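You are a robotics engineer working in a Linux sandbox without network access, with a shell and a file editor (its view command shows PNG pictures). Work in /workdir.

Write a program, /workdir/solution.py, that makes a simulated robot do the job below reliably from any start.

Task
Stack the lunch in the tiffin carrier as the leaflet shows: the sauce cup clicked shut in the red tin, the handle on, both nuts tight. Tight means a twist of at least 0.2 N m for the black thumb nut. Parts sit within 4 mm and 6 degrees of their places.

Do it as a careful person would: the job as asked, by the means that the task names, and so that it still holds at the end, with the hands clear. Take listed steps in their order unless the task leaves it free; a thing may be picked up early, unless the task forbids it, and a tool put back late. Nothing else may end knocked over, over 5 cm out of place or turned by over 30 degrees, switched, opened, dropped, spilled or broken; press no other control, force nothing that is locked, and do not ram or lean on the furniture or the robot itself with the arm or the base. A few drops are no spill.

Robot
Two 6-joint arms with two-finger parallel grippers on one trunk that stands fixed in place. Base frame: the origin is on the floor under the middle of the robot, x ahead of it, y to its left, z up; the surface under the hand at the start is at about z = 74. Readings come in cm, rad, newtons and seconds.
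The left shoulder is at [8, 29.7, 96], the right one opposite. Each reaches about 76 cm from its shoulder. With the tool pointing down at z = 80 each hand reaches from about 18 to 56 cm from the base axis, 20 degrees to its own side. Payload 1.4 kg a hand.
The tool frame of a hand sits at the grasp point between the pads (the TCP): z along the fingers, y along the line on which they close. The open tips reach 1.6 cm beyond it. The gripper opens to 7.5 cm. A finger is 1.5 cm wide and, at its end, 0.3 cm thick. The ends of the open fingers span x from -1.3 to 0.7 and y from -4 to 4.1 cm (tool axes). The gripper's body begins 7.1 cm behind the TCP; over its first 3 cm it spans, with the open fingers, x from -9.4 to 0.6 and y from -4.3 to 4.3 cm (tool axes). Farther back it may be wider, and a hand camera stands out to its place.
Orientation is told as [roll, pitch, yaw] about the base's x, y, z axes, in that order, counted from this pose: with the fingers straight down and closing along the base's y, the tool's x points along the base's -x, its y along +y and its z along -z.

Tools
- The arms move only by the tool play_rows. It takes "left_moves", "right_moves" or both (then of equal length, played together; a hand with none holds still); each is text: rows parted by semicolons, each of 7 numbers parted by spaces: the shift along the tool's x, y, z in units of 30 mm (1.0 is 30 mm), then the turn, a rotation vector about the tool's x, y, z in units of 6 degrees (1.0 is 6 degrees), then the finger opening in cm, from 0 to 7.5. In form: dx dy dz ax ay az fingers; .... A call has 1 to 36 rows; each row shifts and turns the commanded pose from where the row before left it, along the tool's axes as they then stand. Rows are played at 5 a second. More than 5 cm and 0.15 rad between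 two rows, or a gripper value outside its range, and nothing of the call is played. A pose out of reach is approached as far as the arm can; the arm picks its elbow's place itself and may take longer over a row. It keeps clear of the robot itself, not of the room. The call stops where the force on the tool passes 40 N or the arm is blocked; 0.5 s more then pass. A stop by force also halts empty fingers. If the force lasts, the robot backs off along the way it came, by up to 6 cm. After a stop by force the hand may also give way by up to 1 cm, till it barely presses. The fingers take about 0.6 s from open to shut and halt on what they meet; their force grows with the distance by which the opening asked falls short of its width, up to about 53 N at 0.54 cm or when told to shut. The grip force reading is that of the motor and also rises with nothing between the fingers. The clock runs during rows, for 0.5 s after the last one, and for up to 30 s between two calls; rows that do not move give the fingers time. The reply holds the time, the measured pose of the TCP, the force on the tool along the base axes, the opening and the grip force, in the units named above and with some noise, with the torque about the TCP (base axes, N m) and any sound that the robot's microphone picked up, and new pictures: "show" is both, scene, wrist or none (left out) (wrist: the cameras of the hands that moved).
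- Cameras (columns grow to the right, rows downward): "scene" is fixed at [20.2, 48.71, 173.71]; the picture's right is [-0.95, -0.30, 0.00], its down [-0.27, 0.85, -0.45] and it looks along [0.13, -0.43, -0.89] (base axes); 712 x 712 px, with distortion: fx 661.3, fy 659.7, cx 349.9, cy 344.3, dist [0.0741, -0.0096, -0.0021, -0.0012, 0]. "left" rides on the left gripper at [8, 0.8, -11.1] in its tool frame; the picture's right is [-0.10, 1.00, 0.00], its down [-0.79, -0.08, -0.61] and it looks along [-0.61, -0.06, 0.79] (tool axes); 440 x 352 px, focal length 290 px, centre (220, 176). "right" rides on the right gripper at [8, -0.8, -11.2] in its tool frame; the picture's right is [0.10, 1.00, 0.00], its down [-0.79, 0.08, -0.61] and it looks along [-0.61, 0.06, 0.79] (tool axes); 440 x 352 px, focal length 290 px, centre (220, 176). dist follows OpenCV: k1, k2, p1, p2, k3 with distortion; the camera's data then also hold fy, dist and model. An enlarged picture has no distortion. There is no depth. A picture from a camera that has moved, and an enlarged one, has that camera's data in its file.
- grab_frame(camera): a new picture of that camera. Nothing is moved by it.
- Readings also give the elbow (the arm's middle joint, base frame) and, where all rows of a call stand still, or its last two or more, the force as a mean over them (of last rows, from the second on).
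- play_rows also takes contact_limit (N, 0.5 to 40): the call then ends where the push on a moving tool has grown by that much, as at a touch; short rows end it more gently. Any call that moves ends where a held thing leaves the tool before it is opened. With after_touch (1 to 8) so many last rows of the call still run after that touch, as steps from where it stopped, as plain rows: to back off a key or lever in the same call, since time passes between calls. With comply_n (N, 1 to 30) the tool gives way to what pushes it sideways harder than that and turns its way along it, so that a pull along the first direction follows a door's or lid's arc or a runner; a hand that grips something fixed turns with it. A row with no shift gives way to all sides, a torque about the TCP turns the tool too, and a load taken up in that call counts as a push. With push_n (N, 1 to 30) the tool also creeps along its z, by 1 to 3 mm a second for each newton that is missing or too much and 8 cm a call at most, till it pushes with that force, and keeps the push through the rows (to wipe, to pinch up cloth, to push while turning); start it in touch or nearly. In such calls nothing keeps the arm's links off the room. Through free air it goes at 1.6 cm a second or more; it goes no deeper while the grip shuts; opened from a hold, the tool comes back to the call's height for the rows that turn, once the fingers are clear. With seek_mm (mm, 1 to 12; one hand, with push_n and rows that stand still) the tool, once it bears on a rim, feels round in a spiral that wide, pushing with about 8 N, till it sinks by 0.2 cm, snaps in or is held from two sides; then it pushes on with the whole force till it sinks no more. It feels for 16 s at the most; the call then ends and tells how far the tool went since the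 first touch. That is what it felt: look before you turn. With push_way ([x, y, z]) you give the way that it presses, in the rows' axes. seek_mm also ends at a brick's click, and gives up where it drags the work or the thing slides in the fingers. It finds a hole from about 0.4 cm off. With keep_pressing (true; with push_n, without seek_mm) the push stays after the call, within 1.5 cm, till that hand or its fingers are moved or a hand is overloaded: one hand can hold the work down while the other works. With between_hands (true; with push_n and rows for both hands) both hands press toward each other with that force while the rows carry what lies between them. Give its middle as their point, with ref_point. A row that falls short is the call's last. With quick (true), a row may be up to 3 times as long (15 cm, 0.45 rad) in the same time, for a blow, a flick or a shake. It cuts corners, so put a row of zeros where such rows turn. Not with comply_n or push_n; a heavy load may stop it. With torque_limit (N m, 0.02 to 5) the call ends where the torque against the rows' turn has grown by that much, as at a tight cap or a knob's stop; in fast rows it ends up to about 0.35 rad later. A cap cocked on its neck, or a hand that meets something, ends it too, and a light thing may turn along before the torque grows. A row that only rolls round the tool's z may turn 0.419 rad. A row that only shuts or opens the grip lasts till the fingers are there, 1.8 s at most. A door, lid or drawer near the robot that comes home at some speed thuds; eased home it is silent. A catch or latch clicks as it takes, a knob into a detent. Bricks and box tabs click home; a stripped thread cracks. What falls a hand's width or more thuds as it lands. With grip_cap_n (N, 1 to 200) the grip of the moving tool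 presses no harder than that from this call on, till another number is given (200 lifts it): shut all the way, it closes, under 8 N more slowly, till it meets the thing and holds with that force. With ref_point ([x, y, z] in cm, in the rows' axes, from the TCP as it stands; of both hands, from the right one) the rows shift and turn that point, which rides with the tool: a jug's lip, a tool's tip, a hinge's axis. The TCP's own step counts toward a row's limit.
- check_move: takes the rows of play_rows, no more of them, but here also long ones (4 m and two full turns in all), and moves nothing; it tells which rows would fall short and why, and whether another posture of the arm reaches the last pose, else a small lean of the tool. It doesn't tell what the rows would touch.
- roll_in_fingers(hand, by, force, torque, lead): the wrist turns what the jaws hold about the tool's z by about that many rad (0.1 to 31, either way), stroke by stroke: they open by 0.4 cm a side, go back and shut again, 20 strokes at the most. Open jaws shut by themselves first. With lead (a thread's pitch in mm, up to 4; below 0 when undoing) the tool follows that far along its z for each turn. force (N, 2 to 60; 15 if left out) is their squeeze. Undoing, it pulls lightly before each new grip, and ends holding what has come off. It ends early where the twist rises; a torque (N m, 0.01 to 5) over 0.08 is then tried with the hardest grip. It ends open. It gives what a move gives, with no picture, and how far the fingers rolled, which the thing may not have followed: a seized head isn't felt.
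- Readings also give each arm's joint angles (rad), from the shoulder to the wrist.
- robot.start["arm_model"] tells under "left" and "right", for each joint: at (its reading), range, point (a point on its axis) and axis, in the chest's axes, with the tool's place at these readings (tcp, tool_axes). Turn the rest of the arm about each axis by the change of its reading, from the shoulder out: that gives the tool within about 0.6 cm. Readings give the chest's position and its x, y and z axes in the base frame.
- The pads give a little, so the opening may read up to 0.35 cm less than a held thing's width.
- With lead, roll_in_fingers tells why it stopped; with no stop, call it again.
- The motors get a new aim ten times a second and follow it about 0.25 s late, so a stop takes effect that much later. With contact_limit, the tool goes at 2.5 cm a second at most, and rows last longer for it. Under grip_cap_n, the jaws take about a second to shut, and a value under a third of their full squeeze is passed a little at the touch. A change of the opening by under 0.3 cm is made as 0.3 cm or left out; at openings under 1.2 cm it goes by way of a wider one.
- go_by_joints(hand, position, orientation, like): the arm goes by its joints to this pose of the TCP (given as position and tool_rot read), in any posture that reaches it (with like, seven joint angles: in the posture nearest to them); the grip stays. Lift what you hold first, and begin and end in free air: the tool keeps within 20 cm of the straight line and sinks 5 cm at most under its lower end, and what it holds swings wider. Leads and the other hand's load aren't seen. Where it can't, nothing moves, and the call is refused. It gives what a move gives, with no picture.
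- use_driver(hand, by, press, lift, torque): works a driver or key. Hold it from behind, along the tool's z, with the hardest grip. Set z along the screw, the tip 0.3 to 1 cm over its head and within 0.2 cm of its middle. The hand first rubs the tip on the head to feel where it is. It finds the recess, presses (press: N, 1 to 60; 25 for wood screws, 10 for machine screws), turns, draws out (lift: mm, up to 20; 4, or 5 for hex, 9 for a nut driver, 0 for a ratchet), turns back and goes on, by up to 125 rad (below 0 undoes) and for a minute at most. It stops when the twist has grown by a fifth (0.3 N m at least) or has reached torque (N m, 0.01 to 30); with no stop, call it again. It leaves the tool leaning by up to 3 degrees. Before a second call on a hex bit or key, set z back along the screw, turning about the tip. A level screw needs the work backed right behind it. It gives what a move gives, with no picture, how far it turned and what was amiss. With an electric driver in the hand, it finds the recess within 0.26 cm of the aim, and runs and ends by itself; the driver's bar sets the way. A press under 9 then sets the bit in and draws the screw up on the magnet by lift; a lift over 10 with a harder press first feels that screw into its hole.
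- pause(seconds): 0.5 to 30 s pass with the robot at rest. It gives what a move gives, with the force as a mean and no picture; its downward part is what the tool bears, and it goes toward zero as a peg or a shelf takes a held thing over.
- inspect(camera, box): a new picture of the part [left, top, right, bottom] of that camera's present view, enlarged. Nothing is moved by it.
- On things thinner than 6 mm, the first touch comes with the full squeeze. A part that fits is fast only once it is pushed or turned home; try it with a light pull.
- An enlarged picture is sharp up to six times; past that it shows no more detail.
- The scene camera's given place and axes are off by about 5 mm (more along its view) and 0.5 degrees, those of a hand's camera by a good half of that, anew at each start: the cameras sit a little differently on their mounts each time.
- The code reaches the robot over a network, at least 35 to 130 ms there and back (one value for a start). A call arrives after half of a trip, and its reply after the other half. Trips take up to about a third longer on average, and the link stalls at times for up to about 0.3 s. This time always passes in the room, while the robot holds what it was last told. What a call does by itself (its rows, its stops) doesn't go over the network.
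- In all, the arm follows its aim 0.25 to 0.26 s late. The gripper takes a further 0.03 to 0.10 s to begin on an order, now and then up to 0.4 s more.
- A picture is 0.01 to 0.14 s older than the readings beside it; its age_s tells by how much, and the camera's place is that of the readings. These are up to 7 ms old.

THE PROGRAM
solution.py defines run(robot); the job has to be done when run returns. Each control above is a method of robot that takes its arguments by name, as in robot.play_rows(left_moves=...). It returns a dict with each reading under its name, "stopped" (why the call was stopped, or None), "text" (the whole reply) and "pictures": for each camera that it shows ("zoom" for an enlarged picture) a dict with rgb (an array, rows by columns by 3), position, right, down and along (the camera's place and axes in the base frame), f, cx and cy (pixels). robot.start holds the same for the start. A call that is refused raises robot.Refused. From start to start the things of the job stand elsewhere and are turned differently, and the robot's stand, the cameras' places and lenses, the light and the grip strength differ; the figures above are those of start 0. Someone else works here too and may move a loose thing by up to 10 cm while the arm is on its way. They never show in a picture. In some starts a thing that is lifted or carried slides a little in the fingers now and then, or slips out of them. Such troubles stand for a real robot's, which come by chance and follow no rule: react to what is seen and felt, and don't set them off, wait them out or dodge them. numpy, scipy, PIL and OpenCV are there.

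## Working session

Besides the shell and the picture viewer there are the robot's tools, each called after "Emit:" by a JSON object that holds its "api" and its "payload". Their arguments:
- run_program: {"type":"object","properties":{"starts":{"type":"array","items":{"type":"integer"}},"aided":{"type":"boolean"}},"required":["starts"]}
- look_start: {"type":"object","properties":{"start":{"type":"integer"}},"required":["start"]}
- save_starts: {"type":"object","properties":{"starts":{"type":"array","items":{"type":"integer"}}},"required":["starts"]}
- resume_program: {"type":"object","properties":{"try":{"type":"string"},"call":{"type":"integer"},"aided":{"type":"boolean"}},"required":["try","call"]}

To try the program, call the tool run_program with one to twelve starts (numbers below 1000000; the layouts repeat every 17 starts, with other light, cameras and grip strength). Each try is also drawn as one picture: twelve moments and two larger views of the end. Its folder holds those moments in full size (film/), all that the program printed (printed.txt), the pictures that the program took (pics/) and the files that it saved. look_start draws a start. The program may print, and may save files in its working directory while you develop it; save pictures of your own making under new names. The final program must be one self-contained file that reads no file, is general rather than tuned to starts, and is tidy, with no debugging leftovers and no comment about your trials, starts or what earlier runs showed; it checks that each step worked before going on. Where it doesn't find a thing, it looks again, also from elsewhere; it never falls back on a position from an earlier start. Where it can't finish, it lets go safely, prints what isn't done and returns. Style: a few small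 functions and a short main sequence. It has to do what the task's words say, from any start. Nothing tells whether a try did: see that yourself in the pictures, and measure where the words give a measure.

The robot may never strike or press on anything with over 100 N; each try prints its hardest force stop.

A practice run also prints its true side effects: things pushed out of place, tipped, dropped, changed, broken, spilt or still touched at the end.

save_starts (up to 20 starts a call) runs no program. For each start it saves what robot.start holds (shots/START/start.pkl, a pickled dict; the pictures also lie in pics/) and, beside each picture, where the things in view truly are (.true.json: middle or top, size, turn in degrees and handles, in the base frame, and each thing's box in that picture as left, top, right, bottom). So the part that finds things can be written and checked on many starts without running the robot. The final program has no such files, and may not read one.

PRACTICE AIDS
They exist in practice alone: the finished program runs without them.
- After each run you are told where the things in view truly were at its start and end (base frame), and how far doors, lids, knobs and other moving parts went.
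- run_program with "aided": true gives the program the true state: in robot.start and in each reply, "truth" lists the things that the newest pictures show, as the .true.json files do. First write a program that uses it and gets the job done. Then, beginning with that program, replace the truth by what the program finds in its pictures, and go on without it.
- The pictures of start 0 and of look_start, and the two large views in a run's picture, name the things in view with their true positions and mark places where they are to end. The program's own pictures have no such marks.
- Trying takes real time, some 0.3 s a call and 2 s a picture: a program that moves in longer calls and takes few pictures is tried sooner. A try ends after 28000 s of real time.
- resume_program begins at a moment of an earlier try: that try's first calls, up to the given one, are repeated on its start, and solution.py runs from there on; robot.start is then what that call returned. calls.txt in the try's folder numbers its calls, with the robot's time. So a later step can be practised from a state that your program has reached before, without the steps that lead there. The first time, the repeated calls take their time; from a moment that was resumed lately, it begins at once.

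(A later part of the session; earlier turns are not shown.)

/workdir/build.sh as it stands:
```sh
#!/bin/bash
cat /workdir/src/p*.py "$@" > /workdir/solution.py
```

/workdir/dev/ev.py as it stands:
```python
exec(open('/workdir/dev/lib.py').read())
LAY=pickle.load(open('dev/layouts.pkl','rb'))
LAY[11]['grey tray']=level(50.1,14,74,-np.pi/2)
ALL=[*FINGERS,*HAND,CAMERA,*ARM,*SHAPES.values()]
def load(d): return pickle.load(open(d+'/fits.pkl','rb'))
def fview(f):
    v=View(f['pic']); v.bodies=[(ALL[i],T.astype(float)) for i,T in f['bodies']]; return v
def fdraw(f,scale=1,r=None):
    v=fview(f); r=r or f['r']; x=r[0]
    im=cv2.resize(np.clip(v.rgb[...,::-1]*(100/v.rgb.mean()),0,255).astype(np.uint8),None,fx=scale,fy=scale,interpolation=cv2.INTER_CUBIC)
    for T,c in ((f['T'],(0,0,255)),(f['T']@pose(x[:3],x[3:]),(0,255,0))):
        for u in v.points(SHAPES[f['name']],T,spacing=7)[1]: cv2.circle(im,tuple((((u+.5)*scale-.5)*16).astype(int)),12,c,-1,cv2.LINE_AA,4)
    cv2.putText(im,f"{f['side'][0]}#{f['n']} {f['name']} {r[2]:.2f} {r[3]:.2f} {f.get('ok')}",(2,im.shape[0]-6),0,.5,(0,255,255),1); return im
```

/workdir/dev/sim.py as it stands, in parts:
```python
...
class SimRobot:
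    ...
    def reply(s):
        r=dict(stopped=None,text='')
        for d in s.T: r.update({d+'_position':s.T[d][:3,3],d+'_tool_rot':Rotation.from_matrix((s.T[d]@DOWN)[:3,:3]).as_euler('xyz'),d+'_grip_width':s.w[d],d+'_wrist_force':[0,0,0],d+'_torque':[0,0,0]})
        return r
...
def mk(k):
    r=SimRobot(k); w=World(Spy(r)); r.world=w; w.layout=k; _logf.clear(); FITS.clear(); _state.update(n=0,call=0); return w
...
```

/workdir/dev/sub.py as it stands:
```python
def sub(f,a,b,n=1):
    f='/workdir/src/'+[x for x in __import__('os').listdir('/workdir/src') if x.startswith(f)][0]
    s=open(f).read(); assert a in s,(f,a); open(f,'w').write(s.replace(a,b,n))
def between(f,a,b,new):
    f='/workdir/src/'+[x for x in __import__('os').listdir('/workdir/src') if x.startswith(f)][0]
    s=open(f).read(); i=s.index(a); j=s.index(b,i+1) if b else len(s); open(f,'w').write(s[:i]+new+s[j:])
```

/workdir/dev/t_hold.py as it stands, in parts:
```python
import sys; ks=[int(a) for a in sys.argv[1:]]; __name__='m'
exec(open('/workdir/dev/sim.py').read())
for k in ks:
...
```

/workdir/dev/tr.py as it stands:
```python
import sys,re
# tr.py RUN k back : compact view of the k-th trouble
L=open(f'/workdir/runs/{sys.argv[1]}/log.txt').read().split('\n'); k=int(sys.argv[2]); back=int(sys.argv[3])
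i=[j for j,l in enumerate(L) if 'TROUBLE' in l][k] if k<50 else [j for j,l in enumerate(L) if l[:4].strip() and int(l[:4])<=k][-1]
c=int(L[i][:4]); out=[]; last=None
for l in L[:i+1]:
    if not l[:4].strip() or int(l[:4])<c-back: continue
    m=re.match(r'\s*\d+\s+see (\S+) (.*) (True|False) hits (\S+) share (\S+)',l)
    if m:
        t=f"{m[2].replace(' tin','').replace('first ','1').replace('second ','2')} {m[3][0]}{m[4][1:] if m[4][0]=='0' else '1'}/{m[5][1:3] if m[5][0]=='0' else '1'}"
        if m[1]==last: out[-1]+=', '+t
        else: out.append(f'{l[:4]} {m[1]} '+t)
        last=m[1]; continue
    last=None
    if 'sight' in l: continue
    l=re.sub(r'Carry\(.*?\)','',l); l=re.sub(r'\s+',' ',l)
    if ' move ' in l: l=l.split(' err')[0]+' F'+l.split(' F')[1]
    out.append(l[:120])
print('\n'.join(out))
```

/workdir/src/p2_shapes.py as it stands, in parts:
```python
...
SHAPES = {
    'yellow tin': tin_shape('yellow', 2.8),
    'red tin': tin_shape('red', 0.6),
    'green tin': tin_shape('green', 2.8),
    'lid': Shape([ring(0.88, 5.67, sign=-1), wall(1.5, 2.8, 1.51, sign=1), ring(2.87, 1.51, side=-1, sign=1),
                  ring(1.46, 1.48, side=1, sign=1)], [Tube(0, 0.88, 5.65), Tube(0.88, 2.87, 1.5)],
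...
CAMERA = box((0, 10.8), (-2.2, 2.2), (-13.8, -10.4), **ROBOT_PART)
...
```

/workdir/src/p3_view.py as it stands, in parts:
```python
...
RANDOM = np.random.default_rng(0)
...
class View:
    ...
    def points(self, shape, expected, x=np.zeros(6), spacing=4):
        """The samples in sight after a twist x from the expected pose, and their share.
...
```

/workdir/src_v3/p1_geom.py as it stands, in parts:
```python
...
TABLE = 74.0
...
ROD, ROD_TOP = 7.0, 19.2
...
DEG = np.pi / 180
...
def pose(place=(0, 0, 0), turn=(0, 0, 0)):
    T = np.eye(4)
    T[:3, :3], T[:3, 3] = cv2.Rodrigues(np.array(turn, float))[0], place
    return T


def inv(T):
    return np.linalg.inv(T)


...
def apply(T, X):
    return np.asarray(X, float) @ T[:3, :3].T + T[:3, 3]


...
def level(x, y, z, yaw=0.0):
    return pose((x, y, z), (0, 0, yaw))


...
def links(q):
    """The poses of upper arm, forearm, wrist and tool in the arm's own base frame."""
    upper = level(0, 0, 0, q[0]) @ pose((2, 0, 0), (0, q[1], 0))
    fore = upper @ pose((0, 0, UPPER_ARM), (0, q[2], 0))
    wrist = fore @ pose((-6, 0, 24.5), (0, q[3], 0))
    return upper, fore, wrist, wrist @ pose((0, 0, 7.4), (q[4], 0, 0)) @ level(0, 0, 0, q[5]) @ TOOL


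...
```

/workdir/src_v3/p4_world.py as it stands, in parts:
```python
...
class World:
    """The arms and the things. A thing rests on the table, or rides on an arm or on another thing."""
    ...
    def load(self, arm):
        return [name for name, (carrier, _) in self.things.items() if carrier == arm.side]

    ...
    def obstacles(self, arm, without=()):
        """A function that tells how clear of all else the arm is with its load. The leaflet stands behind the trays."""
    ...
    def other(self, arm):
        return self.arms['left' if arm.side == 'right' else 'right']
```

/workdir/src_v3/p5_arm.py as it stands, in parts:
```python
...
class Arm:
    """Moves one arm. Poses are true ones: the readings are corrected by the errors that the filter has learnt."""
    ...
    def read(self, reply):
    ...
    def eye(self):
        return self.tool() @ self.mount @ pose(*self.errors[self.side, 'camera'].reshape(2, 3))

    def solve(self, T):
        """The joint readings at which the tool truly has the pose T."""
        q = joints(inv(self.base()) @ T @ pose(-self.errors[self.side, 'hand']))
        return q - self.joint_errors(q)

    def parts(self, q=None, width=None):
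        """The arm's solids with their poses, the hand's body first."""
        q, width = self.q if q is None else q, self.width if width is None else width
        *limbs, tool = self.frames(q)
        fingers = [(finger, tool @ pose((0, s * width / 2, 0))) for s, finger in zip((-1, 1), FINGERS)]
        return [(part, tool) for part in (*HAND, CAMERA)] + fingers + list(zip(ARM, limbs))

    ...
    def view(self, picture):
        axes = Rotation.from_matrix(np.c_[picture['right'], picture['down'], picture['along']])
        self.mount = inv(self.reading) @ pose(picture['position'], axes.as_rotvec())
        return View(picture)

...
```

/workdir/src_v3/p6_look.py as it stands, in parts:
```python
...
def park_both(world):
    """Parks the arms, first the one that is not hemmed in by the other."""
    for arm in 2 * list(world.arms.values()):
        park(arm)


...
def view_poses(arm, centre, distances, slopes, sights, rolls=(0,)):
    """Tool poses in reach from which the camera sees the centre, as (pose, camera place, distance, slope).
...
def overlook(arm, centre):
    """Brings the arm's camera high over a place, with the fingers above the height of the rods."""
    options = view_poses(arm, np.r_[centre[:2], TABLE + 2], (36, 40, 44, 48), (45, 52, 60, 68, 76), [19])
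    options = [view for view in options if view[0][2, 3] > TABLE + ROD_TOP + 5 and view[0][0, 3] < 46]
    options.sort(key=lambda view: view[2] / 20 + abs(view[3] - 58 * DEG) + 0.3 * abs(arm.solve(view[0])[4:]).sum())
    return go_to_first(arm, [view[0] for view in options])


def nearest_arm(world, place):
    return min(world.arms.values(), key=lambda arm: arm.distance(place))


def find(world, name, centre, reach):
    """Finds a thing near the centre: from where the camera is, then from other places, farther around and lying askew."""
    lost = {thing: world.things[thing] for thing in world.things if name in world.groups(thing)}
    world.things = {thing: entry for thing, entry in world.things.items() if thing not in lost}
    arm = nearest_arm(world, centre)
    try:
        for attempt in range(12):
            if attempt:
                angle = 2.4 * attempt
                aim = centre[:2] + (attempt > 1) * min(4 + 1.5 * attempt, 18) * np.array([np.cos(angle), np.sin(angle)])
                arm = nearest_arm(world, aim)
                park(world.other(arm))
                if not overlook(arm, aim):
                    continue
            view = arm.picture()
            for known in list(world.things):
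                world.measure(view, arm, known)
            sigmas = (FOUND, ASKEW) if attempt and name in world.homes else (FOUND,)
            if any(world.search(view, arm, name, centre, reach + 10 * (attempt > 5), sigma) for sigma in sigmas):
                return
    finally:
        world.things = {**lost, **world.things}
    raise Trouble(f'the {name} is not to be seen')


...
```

```bash
cd /workdir && cat dev/resume.sh dev/strokes.py; cat dev/exp11.py; grep -h "!!" runs/024_start*/log.txt | grep -v "stopped in row" | sed 's/^ *[0-9]* *//' | cut -c1-120 | sort | uniq -c | sort -rn | head; grep -n CHECKPOINT runs/024_start77/log.txt | tail -3; python3 dev/strokes.py 024_start77
```

```text
#!/bin/bash
# resume.sh RUN TAG exp.py
python3 - "$1" "$2" <<'P' > /tmp/cp_embed.py
import sys,pickle,base64,zlib
b=open(f'/workdir/runs/{sys.argv[1]}/cp_{sys.argv[2]}.pkl','rb').read()
print('CP=pickle.loads(zlib.decompress(base64.b64decode(%r)))'%base64.b64encode(zlib.compress(b)).decode())
print('call',pickle.loads(b)['call'],file=sys.stderr)
P
cd /workdir; ./build.sh dev/dbg.py /tmp/cp_embed.py $3
exec(open('/workdir/dev/ev.py').read())
import re
d='runs/'+sys.argv[1]; F=load(d)
L=open(d+'/log.txt').read().split('\n')
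byn={}
for f in F:
    if f['mode']=='measure': byn.setdefault(f['n'],[]).append(f)
on=False; out=[]; pend=''
for l in L:
    c=l[:4]; t=l[5:]
    if t.startswith('> tighten'): on=True; out.append(l)
    elif t.startswith('> within') or t.startswith('> free'): on=False
    if not on: continue
    if '!!' in t: pend+=' STOP'
    if t.startswith('  turn'): pend+=' tz'+t.split(']')[0].split(',')[-1]
    if 'TROUBLE' in t or 'stroke' in t: out.append(l[:90])
    m=re.match(r'\s+see .#(\d+) (\w+ nut) (\w+) hits (\S+)',t)
    if m and pend:
        fs=byn[int(m.group(1))]; h=[f for f in fs if f['name']=='handle']; n=[f for f in fs if f['name']==m.group(2)]
        out.append(f"{c} #{m.group(1)}{pend} nut {m.group(3)[0]} {m.group(4)} {n[0]['world'][:3,3]} "+(f"handle {h[0].get('ok')} {np.degrees(yaw_of(h[0]['world'])):.1f}" if h else '')); pend=''
print('\n'.join(out))
import re
def run(robot):
    w=World(robot); arm=w.arms['left']
    def rows(poses):
        out=[];A=arm.reading
        for B in poses:
            D=inv(A)@B; out.append(' '.join(f'{v:.4f}' for v in (*twist(D)/ROW_UNITS,2.4))); A=B
        return ';'.join(out)
    for z in (77,80,83,87,93,100):
        line=[]
        for b in (0,15,30,45,60):
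            u=np.array([np.cos(b*DEG),np.sin(b*DEG),0])
            P=[tool_pose(u*d+(0,0,z),b*DEG,30*DEG) for d in 40-0.7*np.arange(30)]
            t=robot.check_move(left_moves=rows(P))['text']
            m=re.search(r'\(row (\d+): ([^;)]*)',t)
            if not m: line.append('ok'); continue
            T=P[int(m.group(1))-1]
            c=apply(T,(10.8,0,-12)); 
            line.append(f"b{b} r{m.group(1)} cam {c.round(1)} {m.group(2)[-12:]}")
        print(z,' | '.join(line))
     11 !! play_rows None ['heard: snap']
      8 !! SHORT ['proached as far as the arm can: row 1 (row 1: the arm would meet the other arm; short by 1.2 cm and 0.017 rad
      4 !! SHORT ['proached as far as the arm can: row 1 (row 1: the arm would meet the other arm; short by 1.4 cm and 0.017 rad
      4 !! SHORT ['proached as far as the arm can: row 1 (row 1: the arm would meet the other arm; short by 1.3 cm and 0.017 rad
      3 !! SHORT ['approached as far as the arm can: row 1 (row 1: the arm would meet the other arm; short by 1.2 cm and 0.0 rad
      2 !! SHORT ['proached as far as the arm can: row 1 (row 1: the arm would meet the other arm; short by 1.5 cm and 0.017 rad
      2 !! SHORT ['proached as far as the arm can: row 1 (row 1: the arm would meet the other arm; short by 1.2 cm and 0.035 rad
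      1 !! SHORT ['proached as far as the arm can: row 3 (row 3: the arm would meet the other arm; short by 1.0 cm and 0.035 rad
      1 !! SHORT ['proached as far as the arm can: row 1 (row 1: the arm would meet the other arm; short by 1.1 cm and 0.035 rad
      1 !! SHORT ['proached as far as the arm can: row 1 (row 1: the arm would meet the other arm; short by 1.1 cm and 0.017 rad
1032: 520 CHECKPOINT step10
1132: 565 CHECKPOINT step11
1283: 715 CHECKPOINT step12
 565 > tighten first nut second nut
 573 #200 tz  turning right 32 hold tilt 45 nut T 0.77 [35.07  5.14 92.52] handle True 105.2
 597 #204 tz 0.06 nut T 0.79 [39.02 -8.61 92.45] handle None 105.9
 604 #205 tz  turn_nut right first nut -> False tz 0.08 nut T 0.89 [39.05 -8.67 92.44] handle True 105.6
 613 #206 tz  turn_nut right first nut -> False tz 0.05 nut T 0.76 [39.11 -8.78 92.48] handle None 105.5
 619 #207 tz  turn_nut right first nut -> False tz 0.08 nut T 0.80 [38.97 -8.67 92.3 ] handle None 105.6
 625 #208 tz  turn_nut right first nut -> False tz 0.03 nut T 0.97 [38.98 -8.67 92.29] handle None 105.4
 631 #209 tz  turn_nut right first nut -> False tz 0.11 nut T 0.97 [39.02 -8.7  92.27] handle None 105.6
 637 #210 tz  turn_nut right first nut -> False tz 0.06 nut T 0.81 [39.07 -8.74 92.25] handle None 105.7
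 644 #211 tz  turn_nut right first nut -> False tz 0.08 nut T 0.73 [39.06 -8.73 92.17] handle None 105.8
 650 #212 tz  turn_nut right first nut -> False tz 0.06 nut T 0.97 [39.03 -8.74 92.12] handle None 106.0
 658 #213 tz  turn_nut right first nut -> False tz 0.09 nut T 0.94 [39.06 -8.78 92.13] handle None 105.8
 666 #214 tz  turn_nut right first nut -> False tz 0.08 nut T 0.89 [39.   -8.78 92.01] handle None 105.6
 674 #215 tz  turn_nut right first nut -> False tz 0.06 nut T 0.97 [39.02 -8.76 91.99] handle None 105.9
 683 #216 tz  turn_nut right first nut -> False tz 0.09 nut T 0.97 [39.06 -8.77 91.98] handle None 106.0
 690 #217 tz  turn_nut right first nut -> False tz 0.13 nut T 0.85 [38.98 -8.73 91.88] handle None 106.1
 697 #218 tz  turn_nut right first nut -> False STOP tz -0.11 nut T 0.91 [39.02 -8.79 91.87] handle None 106.1
 706 #219 tz  turn_nut right first nut -> True STOP tz -0.08 nut T 0.98 [39.01 -8.74 91.9 ] handle None 106.0
 715 > tighten second nut first nut
 720 #220 tz  turn_nut right first nut -> True tz  turning left 33 hold tilt 45 nut T 0.84 [38.94 -8.78 91.99] 
 740 #224 tz 0.05 nut T 0.87 [34.89  4.7  92.49] handle True 105.4
 747 #225 tz  turn_nut left second nut -> False tz 0.07 nut T 0.78 [34.92  4.71 92.46] handle True 105.4
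 753 #226 tz  turn_nut left second nut -> False tz 0.08 nut T 0.84 [34.92  4.71 92.44] handle True 105.5
 762 #227 tz  turn_nut left second nut -> False tz 0.09 nut T 0.84 [34.92  4.7  92.39] handle True 105.4
 769 #228 tz  turn_nut left second nut -> False tz 0.1 nut T 0.87 [34.91  4.7  92.36] handle True 105.4
 778 #229 tz  turn_nut left second nut -> False tz 0.07 nut T 0.89 [34.92  4.69 92.32] handle True 105.6
 784 #230 tz  turn_nut left second nut -> False tz 0.08 nut T 0.95 [34.91  4.7  92.28] handle True 105.7
 793 #231 tz  turn_nut left second nut -> False tz 0.09 nut T 0.78 [34.97  4.73 92.19] handle True 105.7
 802 #232 tz  turn_nut left second nut -> False tz 0.07 nut T 0.81 [34.98  4.76 92.14] handle True 105.8
 808 #233 tz  turn_nut left second nut -> False tz 0.1 nut T 0.93 [34.94  4.77 92.12] handle True 105.8
 815 #234 tz  turn_nut left second nut -> False tz 0.1 nut T 0.93 [34.94  4.77 92.09] handle True 105.7
 822 #235 tz  turn_nut left second nut -> False tz 0.1 nut T 1.00 [34.96  4.76 92.05] handle True 105.9
 828 #236 tz  turn_nut left second nut -> False tz 0.23 nut T 0.98 [34.99  4.76 92.02] handle True 105.9
 834 #237 tz  turn_nut left second nut -> False STOP tz -0.27 nut T 0.88 [35.02  4.78 91.99] handle True 105.9
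 840 #238 tz  turn_nut left second nut -> True STOP tz -0.2 nut T 1.00 [35.    4.8  92.01] handle True 105.7
```

```bash
cd /workdir && sed -n 1,50p runs/024_start75/log.txt | cut -c1-120; ls runs/024_start75/pics | head -60 | tr '\n' ' '
```

```text
   0 CHECKPOINT step0
   3     see l#3 left True hits 1.00 share 1.00 x [ 0.34  0.26 -0.51] [-0.1 -0.1  0. ]
   4     see r#4 right True hits 0.99 share 1.00 x [ 0.02 -0.17  0.22] [-0.1 -0.1  0. ]
   6     see r#5 right True hits 0.99 share 1.00 x [-0.02  0.02  0.01] [-0.  -0.  -0.1]
   6 > find red tin [ 40.02 -39.99  96.  ] 25
  16     see r#11 red tin True hits 0.92 share 1.00 x [-0.04 -0.43  0.11] [-1.4  0.   0.3]
  16 > find brown tray [ 31.24 -34.75  74.4 ] 15
  17     see r#12 red tin True hits 0.84 share 1.00 x [-0.01  0.01  0.06] [-0. -0.  0.]
  18     see r#13 brown tray True hits 0.88 share 0.55 x [ 0.01 -0.13  0.05] [-0.1 -0.2  0.6]
  18 > find lid [ 38.15 -30.97  74.  ] 15
  19     see r#14 red tin True hits 0.84 share 1.00 x [-0.01  0.01  0.03] [-0. -0.  0.]
  19     see r#14 brown tray True hits 0.84 share 0.55 x [ 0.02  0.06 -0.06] [-0.4 -0.2 -0.3]
  21     see r#15 red tin True hits 0.87 share 0.64 x [ 0.38 -0.38 -0.14] [-0.2 -0.1  0.2]
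  21     see r#15 brown tray True hits 0.95 share 0.54 x [ 0.08  0.02 -0.25] [0.2 0.1 0.2]
  22     see r#16 lid True hits 0.94 share 0.94 x [ 0.05  0.01 -0.16] [0.2 0.3 0.1]
  22 > find handle [ 37.88 -30.91  73.99] 15
  23     see r#17 red tin True hits 0.87 share 0.64 x [ 0.   -0.   -0.01] [0. 0. 0.]
  23     see r#17 brown tray True hits 0.96 share 0.54 x [ 0.05 -0.   -0.17] [ 0.1 -0.1  0.1]
  23     see r#17 lid True hits 0.97 share 0.96 x [-0.08  0.01  0.11] [ 0.  -0.1 -0. ]
  24     see r#18 handle True hits 0.86 share 0.86 x [-0.03  0.01 -0.07] [ 0.2 -0.   0. ]
  27     see l#19 left True hits 1.00 share 1.00 x [ 0.08 -0.06 -0.03] [-0.1 -0.   0. ]
  27 > find yellow tin [40.02 20.01 96.  ] 25
  32     see l#22 handle False hits 0.55 share 0.63 x [ 0.87 -1.39 -3.27] [-2.8 -1.2 -0.8]
  36     see l#24 handle False hits 0.62 share 0.56 x [ 4.49 -1.02 -3.05] [-2.7 -1.8 -3.6]
  48     see l#30 lid True hits 0.95 share 0.81 x [ 0.83 -1.81  2.15] [-2.5 -0.5  0.4]
  48     see l#30 handle True hits 0.92 share 0.70 x [-0.09  0.13 -0.16] [ 0.1 -0.  -0.2]
  50 TROUBLE in find: the yellow tin is not to be seen
  50 CHECKPOINT trouble50
  50 > free_hands 
  52     see l#32 left True hits 1.00 share 1.00 x [ 0.01  0.03 -0.02] [-0. -0. -0.]
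  53     see r#33 right True hits 0.88 share 1.00 x [ 0.12  0.05 -0.07] [-0.  -0.  -0.2]
  55     see r#34 right True hits 0.99 share 1.00 x [-0.03 -0.    0.03] [ 0. -0.  0.]
  55 > find red tin [ 40.02 -39.99  96.  ] 25
  65     see r#40 red tin True hits 0.90 share 1.00 x [ 0.01 -0.01 -0.02] [-0. -0. -0.]
  65 > find brown tray [ 30.81 -34.65  74.39] 15
  66     see r#41 red tin True hits 0.82 share 1.00 x [-0.01  0.01  0.04] [-0. -0. -0.]
  68     see r#43 brown tray True hits 0.69 share 0.53 x [ 0.02 -0.01 -0.03] [ 0.   0.7 -0. ]
  68 > find lid [ 37.92 -30.83  74.  ] 15
  69     see r#44 red tin True hits 0.83 share 1.00 x [-0.01  0.    0.03] [-0. -0. -0.]
  69     see r#44 brown tray True hits 0.83 share 0.53 x [-0.14  0.06  0.04] [0.2 0.4 0.3]
  71     see r#45 red tin True hits 0.90 share 0.57 x [ 0.09 -0.    0.02] [-0.  -0.   0.1]
  71     see r#45 brown tray True hits 0.92 share 0.54 x [-0.1  -0.03 -0.16] [ 0.1 -0.1  0.6]
  72     see r#46 lid True hits 0.94 share 0.90 x [ 0.02  0.01 -0.1 ] [0.1 0.2 0. ]
  72 > find handle [ 37.87 -30.9   73.99] 15
  73     see r#47 red tin True hits 0.93 share 0.57 x [0.   0.01 0.03] [-0.  0.  0.]
  73     see r#47 brown tray True hits 0.91 share 0.54 x [-0.06 -0.04 -0.15] [-0.  -0.1  0.4]
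  73     see r#47 lid True hits 0.99 share 0.90 x [-0.09  0.01  0.12] [ 0.  -0.1 -0. ]
  74     see r#48 handle True hits 0.85 share 0.95 x [-0.02  0.01 -0.07] [ 0.1 -0.   0. ]
  77     see l#49 left True hits 0.98 share 1.00 x [ 0.04 -0.03 -0.02] [-0. -0.  0.]
  77 > find yellow tin [40.02 20.01 96.  ] 25
000_left.json 000_left.png 000_right.json 000_right.png 000_scene.json 000_scene.png 004_left.json 004_left.png 005_right.json 005_right.png 008_right.json 008_right.png 009_right.json 009_right.png 011_right.json 011_right.png 013_right.json 013_right.png 016_right.json 016_right.png 018_right.json 018_right.png 019_zoom.json 019_zoom.png 020_right.json 020_right.png 022_zoom.json 022_zoom.png 023_right.json 023_right.png 026_right.json 026_right.png 027_zoom.json 027_zoom.png 028_right.json 028_right.png 029_zoom.json 029_zoom.png 034_left.json 034_left.png 035_left.json 035_left.png 037_left.json 037_left.png 040_left.json 040_left.png 042_left.json 042_left.png 045_left.json 045_left.png 047_left.json 047_left.png 050_left.json 050_left.png 053_left.json 053_left.png 055_left.json 055_left.png 058_left.json 058_left.png 
```

```bash
cd /workdir && cat mont.py; python3 - <<'EOF'
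import cv2,numpy as np,glob
fs=['035_left','037_left','040_left','042_left','045_left','047_left','016_right','018_right','011_right']
ims=[cv2.imread(f'runs/024_start75/pics/{f}.png') for f in fs]
cv2.imwrite('/tmp/f.png',np.vstack([np.hstack(ims[i:i+3]) for i in (0,3,6)]))
EOF
grep -c SHORT runs/024_start*/log.txt
```

```text
import sys, cv2, numpy as np
def mont(files, out, cols=2, size=None):
    ims=[cv2.imread(f) if isinstance(f,str) else f for f in files]
    if size: ims=[cv2.resize(i,(size,int(i.shape[0]*size/i.shape[1])),interpolation=cv2.INTER_AREA if size<i.shape[1] else cv2.INTER_CUBIC) for i in ims]
    h=max(i.shape[0] for i in ims); w=max(i.shape[1] for i in ims)
    rows=(len(ims)+cols-1)//cols
    M=np.zeros((rows*h,cols*w,3),np.uint8)
    for k,i in enumerate(ims):
        r,c=divmod(k,cols); M[r*h:r*h+i.shape[0],c*w:c*w+i.shape[1]]=i
        if isinstance(files[k],str): cv2.putText(M,files[k].split('/')[-1][:-4],(c*w+3,r*h+14),0,0.45,(0,255,255),1)
    cv2.imwrite(out,M)
if __name__=='__main__':
    mont(sys.argv[4:],sys.argv[1],int(sys.argv[2]),int(sys.argv[3]) or None)
runs/024_start68/log.txt:0
runs/024_start69/log.txt:0
runs/024_start70/log.txt:0
runs/024_start71/log.txt:0
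runs/024_start72/log.txt:0
runs/024_start73/log.txt:31
runs/024_start75/log.txt:0
runs/024_start77/log.txt:0
runs/024_start80/log.txt:0
runs/024_start82/log.txt:0
runs/024_start83/log.txt:0
runs/024_start84/log.txt:1
```

View /tmp/f.png

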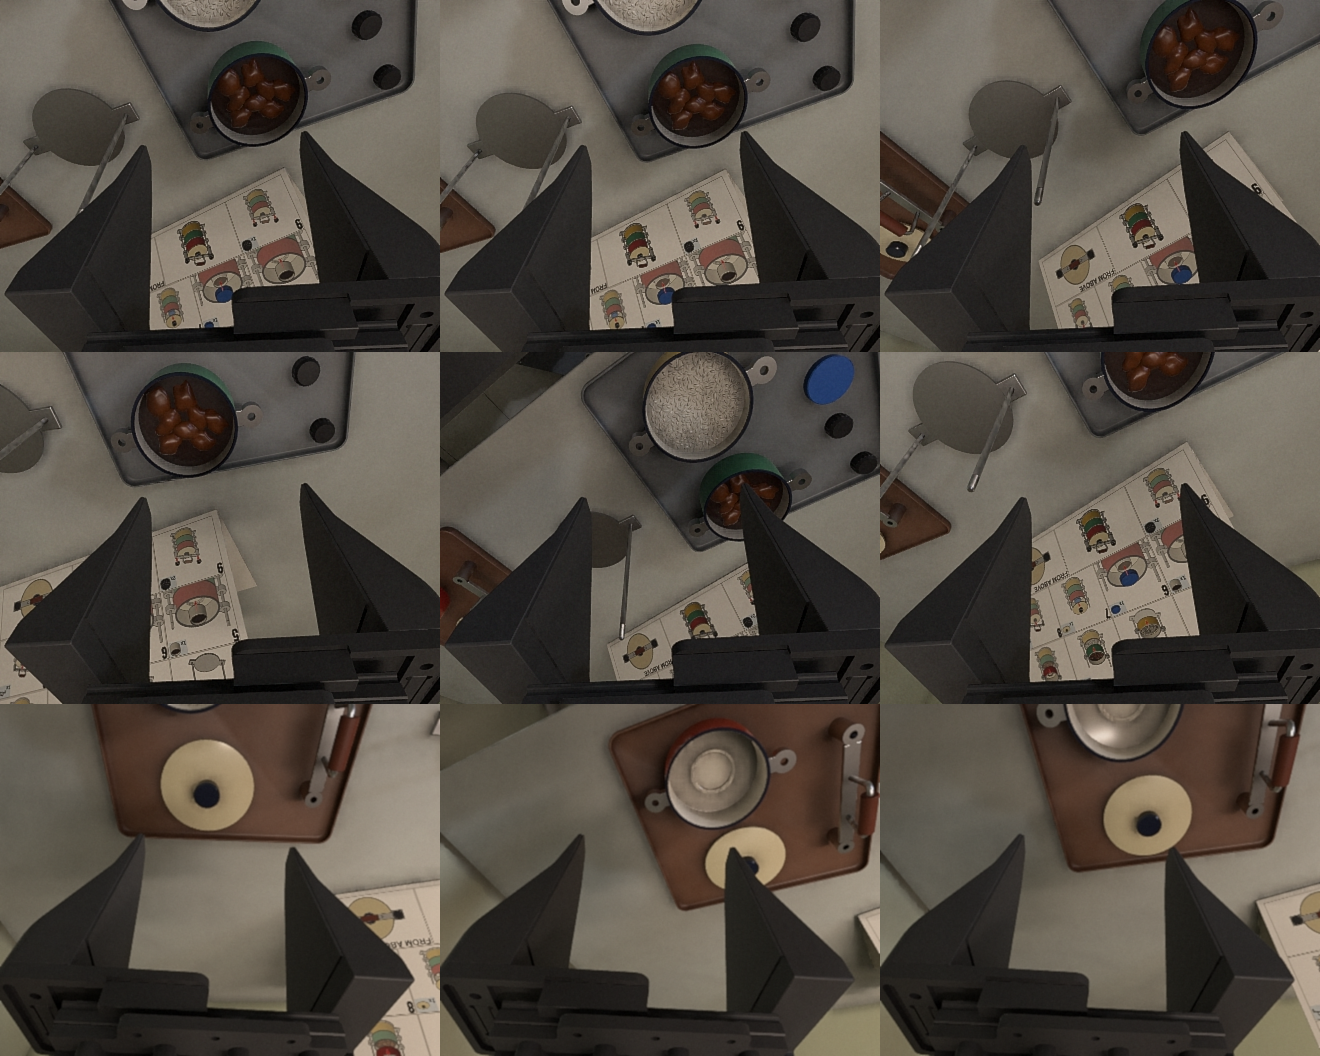

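```bash
cd /workdir && sed -n 12,80p dev/sim.py | cut -c1-220; python3 - <<'EOF'
import pickle,numpy as np
L=pickle.load(open('/workdir/dev/layouts.pkl','rb'))
for k in sorted(L): print(k,' '.join(f"{n[:5]} {L[k][n][0,3]:.0f},{L[k][n][1,3]:.0f}" for n in ('yellow tin','green tin','grey tray','red tin','lid','brown tray','frame') if n in L[k]))
EOF
```

```text
        r=dict(stopped=None,text='')
        for d in s.T: r.update({d+'_position':s.T[d][:3,3],d+'_tool_rot':Rotation.from_matrix((s.T[d]@DOWN)[:3,:3]).as_euler('xyz'),d+'_grip_width':s.w[d],d+'_wrist_force':[0,0,0],d+'_torque':[0,0,0]})
        return r
    def play_rows(s,**a):
        for d in s.T:
            for row in a.get(d+'_moves','').split(';') if d+'_moves' in a else ():
                v=np.array(row.split(),float); st=np.linalg.norm(v[:3])*3,np.linalg.norm(v[3:6])*6*DEG
                if st[0]>5 or st[1]>(.419 if np.abs(v[:5]).max()<1e-3 else .15): print('ROW TOO LONG',st)
                s.T[d]=s.T[d]@pose(v[:3]*3,v[3:6]*6*DEG); s.clock+=.2
                if v[6]==0 and s.w[d]>0:
                    w=s.world; tip=apply(w.arms[d].tool(),(0,0,.7)); near=lambda n:np.linalg.norm(apply(w.pose(n),SHAPES[n].points)-tip,axis=1).min()
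                    if not w.load(w.arms[d]):
                        n=min([n for n in w.things if n in GRIPS],key=lambda n:near(n)-GRIPS[n].width/2); s.w[d]=GRIPS[n].width if near(n)<GRIPS[n].width/2+.8 else 0
                else: s.w[d]=v[6] if v[6] else s.w[d]
        s.clock+=.7; r=s.reply()
        if 'push_n' in a: r['text']='snap'
        if 'torque_limit' in a:
            w=s.world; d=[d for d in s.T if d+'_moves' in a][0]; n=min(NUTS,key=lambda n:gap(w.pose(n),w.arms[d].tool())[0])
            if w.pose(n)[2,3]<seat_pose(w,n,-1.25)[2,3]: r['stopped']='torque'
            else: w.put(n,raised(w.pose(n),-.2),SEATED,'frame')
        return r
    def roll_in_fingers(s,**a): return s.reply()
    def pause(s,**a): return s.reply()
    def pic(s,d,box=(0,0,440,352)):
        C=s.T[d]@s.mount[d]; k=min(440/(box[2]-box[0]),9)
        return dict(rgb=BLANK,position=C[:3,3],right=C[:3,0],down=C[:3,1],along=C[:3,2],f=290*k,cx=(220-box[0])*k,cy=(176-box[1])*k)
    def grab_frame(s,camera): return dict(pictures={camera:s.pic(camera)} if camera!='scene' else {},text='')
    def inspect(s,camera,box): return dict(pictures=dict(zoom=s.pic(camera,box)),text='')
BLANK=np.ones((352,440,3),np.uint8)
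def _init(self,p): self.rgb,self.f,self.centre,self.size,self.bodies=p['rgb'],p['f'],np.array([p['cx'],p['cy']])-.5,np.array([440,352]),[]
View.__init__=_init
def _ideal(self,shape,T,S):
    X,u,normal,sign,weight,share=self.points(shape,T)
    if len(X)<12: return np.zeros(6),S,0.,0.
    blur=np.hypot(.5,.025*self.f/np.linalg.norm(T[:3,3])); J=np.einsum('ni,nik->nk',normal,self.motion(T,X)); w=.7*weight*min(1,40/len(X))/blur**2
    return np.zeros(6),np.linalg.inv(np.linalg.inv(S)+J.T@(J*w[:,None])),1.,share
View.fit=_ideal
exec(open('/workdir/dev/dbg.py').read())
def _survey(w):
    for a in w.arms.values(): park(a)
    for n,T in LAY[w.layout].items(): w.put(n,T,FOUND)
    for rod, x in zip(RODS, (ROD, -ROD)): w.put(rod, w.pose('frame') @ pose((x, 0, ROD_TOP)), RIGID, 'frame')
    for side,tray in (('right','brown tray'),('left','grey tray'),('right','frame')):
        a=w.arms[side]; park(w.other(a)); overlook(a,w.pose(tray)[:3,3]); w.look(a,list(w.things))
survey=_survey; STEPS[0]=(survey,)
def mk(k):
    r=SimRobot(k); w=World(Spy(r)); r.world=w; w.layout=k; _logf.clear(); FITS.clear(); _state.update(n=0,call=0); return w
if __name__=='__main__':
  for k in map(int,sys.argv[1:]):
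    w=mk(k); t=time.time(); msg='ok'
    try:
        for st in STEPS:
            for a in w.arms.values(): a.tried=[]
            st[0](w,*st[1:])
        free_hands(w)
    except Trouble as e: msg=str(e); os.chdir('/tmp'); checkpoint(w,f'sim{k}'); os.chdir('/workdir')
    open(f'/tmp/sim{k}.txt','w').write('\n'.join(_logf)); out=[]
    for l in _logf:
        if '> within_reach' in l: out.append(l.split()[3][:3]+':')
        if 'doubt' in l: out.append('%d'%(100*float(l.split()[-1])))
        if '> post_w' in l: out.append('w')
        if ' turning ' in l: out.append(l.split()[2][0]+l.split()[3])
        if 'no route' in l: out.append('x')
        if 'relay' in l: out.append('R')
    print(k,msg,' '.join(out).replace(': ',':'),'calls',_state['call'],'t',round(time.time()-t),flush=True)
0 yello 32,20 green 46,19 grey  39,23 red t 30,-42 lid 45,-44 brown 37,-38 frame 44,-5
1 yello 37,26 green 51,26 grey  44,30 red t 37,-33 lid 51,-38 brown 44,-29 frame 47,0
2 yello 39,9 green 53,11 grey  45,14 red t 38,-52 lid 52,-51 brown 44,-47 frame 48,-17
3 yello 30,5 green 44,6 grey  37,10 red t 32,-57 lid 46,-58 brown 40,-54 frame 37,-19
4 yello 30,11 green 44,11 grey  37,15 red t 34,-52 lid 48,-54 brown 42,-49 frame 35,-15
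5 yello 39,3 green 53,3 grey  46,7 red t 42,-56 lid 55,-53 brown 48,-51 frame 45,-23
6 yello 40,24 green 54,24 grey  47,28 red t 42,-38 lid 56,-40 brown 49,-34 frame 49,-1
7 yello 29,23 green 43,23 grey  36,27 red t 31,-35 lid 46,-34 brown 39,-31 frame 39,-0
8 yello 37,17 green 51,16 grey  44,20 red t 36,-46 lid 50,-43 brown 43,-43 frame 48,-14
9 yello 39,18 green 53,18 grey  46,22 red t 44,-44 lid 59,-46 brown 51,-39 frame 53,-7
10 yello 35,22 green 49,20 grey  43,25 red t 35,-43 lid 49,-41 brown 42,-36 frame 50,-2
11 yello 43,10 green 57,10 red t 39,-53 lid 55,-54 brown 49,-48 frame 45,-15
12 yello 36,24 green 50,25 grey  43,29 red t 40,-40 lid 54,-40 brown 47,-35 frame 46,-3
13 yello 35,10 green 49,11 grey  42,15 red t 36,-49 lid 50,-50 brown 43,-45 frame 44,-16
14 yello 40,19 green 54,18 grey  48,23 red t 41,-41 lid 55,-43 brown 49,-38 frame 55,-9
15 yello 28,20 green 42,20 grey  35,23 red t 25,-42 lid 41,-38 brown 32,-38 frame 29,-8
16 yello 38,23 green 52,26 grey  44,28 red t 39,-36 lid 53,-38 brown 46,-32 frame 48,-2
```

```bash
cd /workdir && cat > dev/t_survey.py <<'EOF'
__name__='x'
exec(open('/workdir/dev/sim.py').read())
def _tele(self,T):
    r=self.robot.robot; r.T[self.side]=self.origin@links(self.solve(T))[3]; self.read(r.reply()); return True
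Arm.travel=_tele
World.measure=lambda *a:None
def evaluate(w,truth,arm,name):
    T=inv(arm.eye())@truth[name]; v=arm.lens; sh=SHAPES[name]
    v.bodies=[(SHAPES[n],inv(arm.eye())@P) for n,P in truth.items() if n!=name]+[(b,inv(arm.eye())@P) for a in w.arms.values() for b,P in a.parts() if b is not CAMERA]
    if v.points(sh,T)[-1]<0.62: return False
    if 'tin' in name:
        d=arm.eye()[:3,3]-truth[name][:3,3]; el=np.degrees(np.arctan2(d[2]-3,np.hypot(*d[:2])-5.5))
        return el<74
    return True
def sweep(w,truth,name,centre,reach):
    """which attempts of find would see it"""
    seen=[]; n=[0]
    def search(self,view,arm,nm,c,r,s):
        seen.append(evaluate(w,truth,arm,nm)); return False
    World.search=search
    try: find(w,name,centre,reach)
    except Trouble: pass
    return ''.join('#' if s else '.' for s in seen[1:])
for k in map(int,sys.argv[2:]):
    w=mk(k); sh=float(sys.argv[1]); truth={n:pose((sh,0,0))@T for n,T in LAY[k].items()}; out=[]
    park_both(w)
    for side,names,tray in (('right',('red tin','lid'),'brown tray'),('left',('yellow tin','green tin'),'grey tray')):
        ahead=apply(w.arms[side].origin,(34,-10,0))
        for n in names: out.append(n[:3]+' '+sweep(w,truth,n,ahead,25))
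    for n,t in (('red tin','brown tray'),('yellow tin','grey tray'),('cup','grey tray')): out.append('| '+n[:3]+' '+sweep(w,truth,n,truth[t][:3,3],15))
    print(k,*out,flush=True)
EOF
export OMP_NUM_THREADS=1; time (python3 dev/t_survey.py 0 0 3 5 7 9 15 > /tmp/o1 2>&1 & python3 dev/t_survey.py -2 0 3 5 7 9 15 > /tmp/o2 2>&1; wait); cat /tmp/o1 /tmp/o2
```

```text
0 red ........#.. lid #######.#.. yel ...#.#..#.. gre ###.###...# | red ...#...... | yel ...#...... | cup ...#.#....
3 red .#.#..#.... lid ##..#.#..#. yel #..#....#.. gre #####.#..#. | red ...#.#..#.. | yel ...#.##.##. | cup .....#..#..
5 red ##..#.#.... lid .#####.#.#. yel ##..#.#.... gre .####..#.#. | red #..#.##.... | yel ####.##.##. | cup .#...#..#..
7 red ........#.. lid ###.###...# yel ........... gre ##.#.#....# | red ...#...... | yel .......... | cup ...#.#....
9 red ####.##.#.. lid ##.##..#.## yel ...#.##.#.. gre ###.#..#.## | red #..#..#.#.. | yel ...#.#..#.. | cup ...#.#..#..
15 red ........#.. lid ####.##.#.. yel ........... gre #..#.##.... | red .......... | yel .....#.... | cup ...#.#....
0 red ........#.. lid #######.#.. yel ........#.. gre ####.##...# | red .......... | yel ...#...... | cup ...#.#....
3 red ...#....... lid ##..#.#..#. yel ...#....#.. gre #####.#.... | red ...#.#..#.. | yel ...#.##.##. | cup .....#..#..
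5 red ##....#.... lid .#####.#.#. yel ##..#.#.... gre .####..#.#. | red #..#.##.... | yel ####.##.#.. | cup .#...#..#..
7 red ........... lid ###..##...# yel ........... gre ...#.#....# | red .......... | yel .......... | cup ...#.#....
9 red #.##.##.#.. lid ##.##..#.#. yel ...#.#..#.. gre ###.#..#.## | red #..#....#.. | yel ...#.#..#.. | cup ...#.#..#..
15 red ........#.. lid ##.#.##.#.. yel ........... gre ...#.##.... | red ......... | yel .......... | cup ...#.#....
real	0m17.025s
user	0m33.677s
sys	0m0.076s
```

```bash
cd /workdir && cat > /tmp/t3.py <<'EOF'
__name__='x'
exec(open('/workdir/dev/sim.py').read())
w=mk(7); park_both(w)
for side,c in (('left',(29,23)),('left',(36,27)),('left',(40,20)),('left',(27,36)),('right',(29,23)),('right',(25,-42)),('right',(31,-35))):
    arm=w.arms[side]; cl=w.obstacles(arm)
    o=[v for v in view_poses(arm, np.r_[c, TABLE + 2], (36, 40, 44, 48), (38,45, 52, 60, 68, 76), [19],(-30,0,30))]
    o=[v for v in o if v[0][2, 3] > TABLE + ROD_TOP + 5 and v[0][0, 3] < 46 and cl(arm.solve(v[0]),7.5)>1.5]
    print(side,c,len(o))
    for s in (38,45,52,60,68,76):
        print('   ',s,sorted({(int(v[1][0]),int(v[1][1])) for v in o if abs(v[3]-s*DEG)<.01})[:9])
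EOF
python3 /tmp/t3.py
```

```text
left (29, 23) 80
    38 []
    45 []
    52 [(11, 6), (23, 46)]
    60 [(11, 13), (14, 9), (24, 42)]
    68 [(14, 19), (14, 23), (14, 27), (15, 15), (15, 19), (15, 23), (16, 26), (16, 30), (17, 16)]
    76 [(20, 18), (20, 21), (20, 23), (20, 25), (21, 16), (21, 18), (21, 27), (22, 17), (23, 14)]
left (36, 27) 153
    38 []
    45 [(11, 7)]
    52 [(11, 15), (11, 23), (12, 35), (13, 16), (14, 42), (15, 9), (16, 11), (16, 41), (18, 47)]
    60 [(14, 23), (14, 29), (15, 17), (15, 34), (16, 23), (16, 28), (17, 18), (17, 34), (18, 13)]
    68 [(21, 24), (21, 28), (21, 32), (22, 20), (22, 24), (22, 28), (23, 16), (23, 21), (23, 31)]
    76 [(27, 23), (27, 25), (27, 27), (27, 30), (28, 20), (28, 23), (28, 32), (29, 21), (29, 34)]
left (40, 20) 178
    38 []
    45 [(9, 12), (12, 5), (16, 44), (18, 42), (25, 47)]
    52 [(10, 20), (11, 13), (11, 28), (12, 20), (13, 13), (14, 5), (14, 27), (14, 35), (15, 20)]
    60 [(16, 14), (18, 8), (18, 14), (18, 20), (18, 26), (20, 9), (20, 15), (20, 20), (20, 25)]
    68 [(23, 16), (25, 12), (25, 16), (25, 20), (25, 24), (26, 12), (26, 16), (26, 20), (27, 23)]
    76 [(31, 15), (31, 17), (31, 20), (32, 13), (32, 15), (32, 24), (33, 13), (33, 26), (34, 11)]
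left (27, 36) 48
    38 []
    45 []
    52 []
    60 []
    68 [(13, 35), (13, 39), (15, 29), (15, 42), (17, 26), (17, 45), (20, 24), (20, 47), (23, 22)]
    76 [(18, 33), (18, 35), (18, 38), (19, 31), (19, 40), (20, 29), (20, 42), (22, 28), (22, 43)]
right (29, 23) 72
    38 [(13, -11), (23, -14), (33, -14), (42, -12)]
    45 [(9, -1), (15, -8), (16, -5), (24, -10), (24, -7), (32, -10), (32, -7), (40, -5), (41, -8)]
    52 [(9, 8), (10, 0), (12, 1), (13, 3), (17, -4), (18, -1), (19, 0), (24, -6), (25, -3)]
    60 [(12, 11), (31, 3), (36, 4)]
    68 []
    76 []
right (25, -42) 57
    38 []
    45 []
    52 []
    60 [(25, -22)]
    68 [(11, -44), (11, -41), (12, -37), (13, -48), (13, -34), (15, -51), (15, -32), (17, -53), (18, -30)]
    76 [(16, -46), (16, -43), (16, -41), (16, -39), (17, -46), (17, -37), (18, -47), (19, -35), (20, -49)]
right (31, -35) 100
    38 []
    45 []
    52 [(12, -18), (14, -53), (17, -14), (23, -11)]
    60 [(12, -41), (14, -46), (15, -21), (17, -50), (18, -16), (19, -18), (24, -16)]
    68 [(16, -39), (16, -35), (16, -32), (17, -35), (17, -32), (17, -28), (18, -43), (18, -39), (18, -29)]
    76 [(22, -40), (22, -37), (22, -35), (22, -33), (23, -39), (23, -31), (24, -42), (24, -29), (25, -41)]
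```

```bash
cd /workdir && cat > /tmp/e.py <<'EOF'
exec(open('/workdir/dev/sub.py').read())
sub('p6','''view[2] / 20 + abs(view[3] - 58 * DEG) + 0.3''','''view[2] / 20 + 3 * abs(view[3] - 52 * DEG) + 0.3''',1)
sub('p6','''                angle = 2.4 * attempt
                aim = centre[:2] + (attempt > 1) * min(4 + 1.5 * attempt, 18) * np.array([np.cos(angle), np.sin(angle)])
                arm = nearest_arm(world, aim)
''','''                aim = centre + level(0, 0, 0, heading + 2.4 * attempt)[:3, 0] * (attempt > 1) * min(2 + 1.3 * attempt, reach + 2)
                arm = nearest_arm(world, aim)
                arm = world.other(arm) if attempt % 4 == 3 else arm
''',1)
sub('p6','''    arm = nearest_arm(world, centre)
    try:
''','''    arm, heading = nearest_arm(world, centre), RANDOM.uniform(0, 2 * np.pi)
    try:
''',1)
EOF
python3 /tmp/e.py; export OMP_NUM_THREADS=1; time (python3 dev/t_survey.py 0 0 3 5 7 9 15 11 > /tmp/o1 2>&1 & python3 dev/t_survey.py -2 0 3 5 7 9 15 > /tmp/o2 2>&1; wait); cat /tmp/o1 /tmp/o2
```

```text
0 red .#.#.#..# lid #####.#.# yel #..#.##.#. gre #########. | red ##.#.#..# | yel ##.#.##... | cup ..#.#...##
3 red ##.#.##.# lid ######### yel ##.#...... gre ##..##.#.# | red #.#.#.#. | yel ##.#.##.##. | cup ..#..#..#..
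5 red ####.##.# lid .###.#.#. yel ##.##..#.# gre ..##.#..#.# | red #..###.. | yel ###.##.#.## | cup ..#..#..#..
7 red ....#...# lid ######### yel .##.#.#..#. gre #####.##.## | red #.#..##.. | yel ##.#..#.. | cup ..##.##.#.
9 red ########. lid ##..#..#. yel #####.#.### gre #####.#.##. | red #.#.#.#.# | yel #####....#. | cup .##.#.#.##
15 red ....##.. lid ######.# yel ...#..#.#. gre #######.#. | red #..##.. | yel #.#.#..#.# | cup ..#...##..#
11 red ##.####.. lid ..#####. yel ######.##.# gre ###..#.#.. | red ....#.#. | yel #####..#.#. | cup ..#..##.#.
0 red .#.#.#..# lid #####.#.# yel ...#.##.#. gre #########. | red ####.#..# | yel ##.#.##... | cup .##.#.#..##
3 red .#.#.#..# lid ######### yel ##.#...... gre ##..##.#.# | red #.#.#.#. | yel ##.#.##..#. | cup ..#..#..##.
5 red ##.#.##.# lid .#####.#. yel ##.##..#.# gre ..##.#..#.# | red #..###.. | yel ###.##.#.## | cup ..#..#..#..
7 red ....#...# lid ######### yel ..#........ gre #####.##.## | red #.#.###... | yel .#....#.. | cup .###.##..
9 red ########. lid ##..#..#. yel #####.#..## gre ##.##.#.##. | red #.#.#.#.# | yel #####....#. | cup .##.#.#.##
15 red .....#.. lid ##.###.# yel ...#..#.#. gre ####.##.#. | red #.#.##.. | yel #.#......# | cup ..#...##..#
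real	0m19.765s
user	0m36.382s
sys	0m0.060s
```

```bash
cd /workdir && grep -n "TROUBLE\|CHECKPOINT t" runs/024_start73/log.txt; grep -n SHORT runs/024_start73/log.txt | awk '{print $2}' | tr '\n' ' '; echo; python3 dev/tr.py 024_start73 0 17 | cut -c1-150 | grep -v "SHORT" | tail -22; grep -B3 -A3 SHORT runs/024_start84/log.txt | cut -c1-170
```

```text
252: 154 TROUBLE in grip: the fingers missed the green tin
253: 154 CHECKPOINT trouble154
321: 198 TROUBLE in grip: the fingers missed the green tin
322: 198 CHECKPOINT trouble198
140 141 142 143 145 146 147 148 149 150 151 152 153 178 179 180 181 182 184 185 186 187 189 190 191 192 193 194 195 196 197 
 138 move r by [-0.11 0.01 0.23] F [-5.3, -3.7, -1.1] w 2.42
 139 r#63 green T.84/.6
 140 move r by [-0.12 0.23 -1.8 ] F [1.1, 0.0, 2.8] w 2.42
 141 move r by [ 0.14 0.37 -1.28] F [0.3, -0.6, 0.9] w 2.42
 142 move r by [ 0.11 0.32 -1.28] F [0.4, -0.9, 2.0] w 2.42
 143 move r by [ 0.12 0.32 -1.27] F [0.3, -0.9, 0.8] w 2.42
 144 r#64 green T.79/.6
 145 move r by [ 0.12 0.34 -1.29] F [-0.4, 0.3, 0.4] w 2.42
 146 move r by [ 0.17 0.31 -1.3 ] F [0.0, 0.4, 0.7] w 2.42
 147 move r by [ 0.17 0.31 -1.29] F [-0.7, -1.2, 0.9] w 2.42
 148 move r by [ 0.17 0.31 -1.29] F [0.5, -0.1, 1.0] w 2.42
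 149 move r by [ 0.18 0.31 -3.63] F [0.5, -1.0, 1.4] w 2.42
 150 move r by [ 0.18 0.31 -3.63] F [-0.9, -0.3, 0.3] w 2.42
 151 move r by [ 0.18 0.31 -3.63] F [-0.4, -0.5, 1.0] w 2.42
 152 move r by [ 0.18 0.31 -3.62] F [-0.3, -0.1, 1.1] w 2.42
 153 move r by [ 0.18 0.31 -3.62] F [0.2, 0.0, 1.1] w 2.42
 153 > grip right green tin
 154 TROUBLE in grip: the fingers missed the green tin
 831 > grip right second nut
 833   !! play_rows stopped in row 25 (right hand): the torque grew by the amount asked; the commanded pose is now the measured one []
 833   turn [-0.11, -0.07, -0.44] [1.2, 4.6, 3.6] other [-0.2, 0.2, 0.6]
 834   !! SHORT ["r as the arm can: row 1 (row 1: the arm can't take that pose from this posture; short by 0.0 cm and 0.052 rad)"]
 836     see r#241 lid True hits 0.89 share 0.57 x [-0.02 -0.03 -0.02] [ 0.1 -0.1 -0. ]
 836     see r#241 second nut True hits 0.97 share 1.00 x [ 0.06  0.05 -0.06] [ 0.1  0.  -0. ]
 836     see r#241 first nut True hits 0.69 share 0.37 x [-0.06 -0.05  0.06] [-0.  -0.1 -0.1]
```

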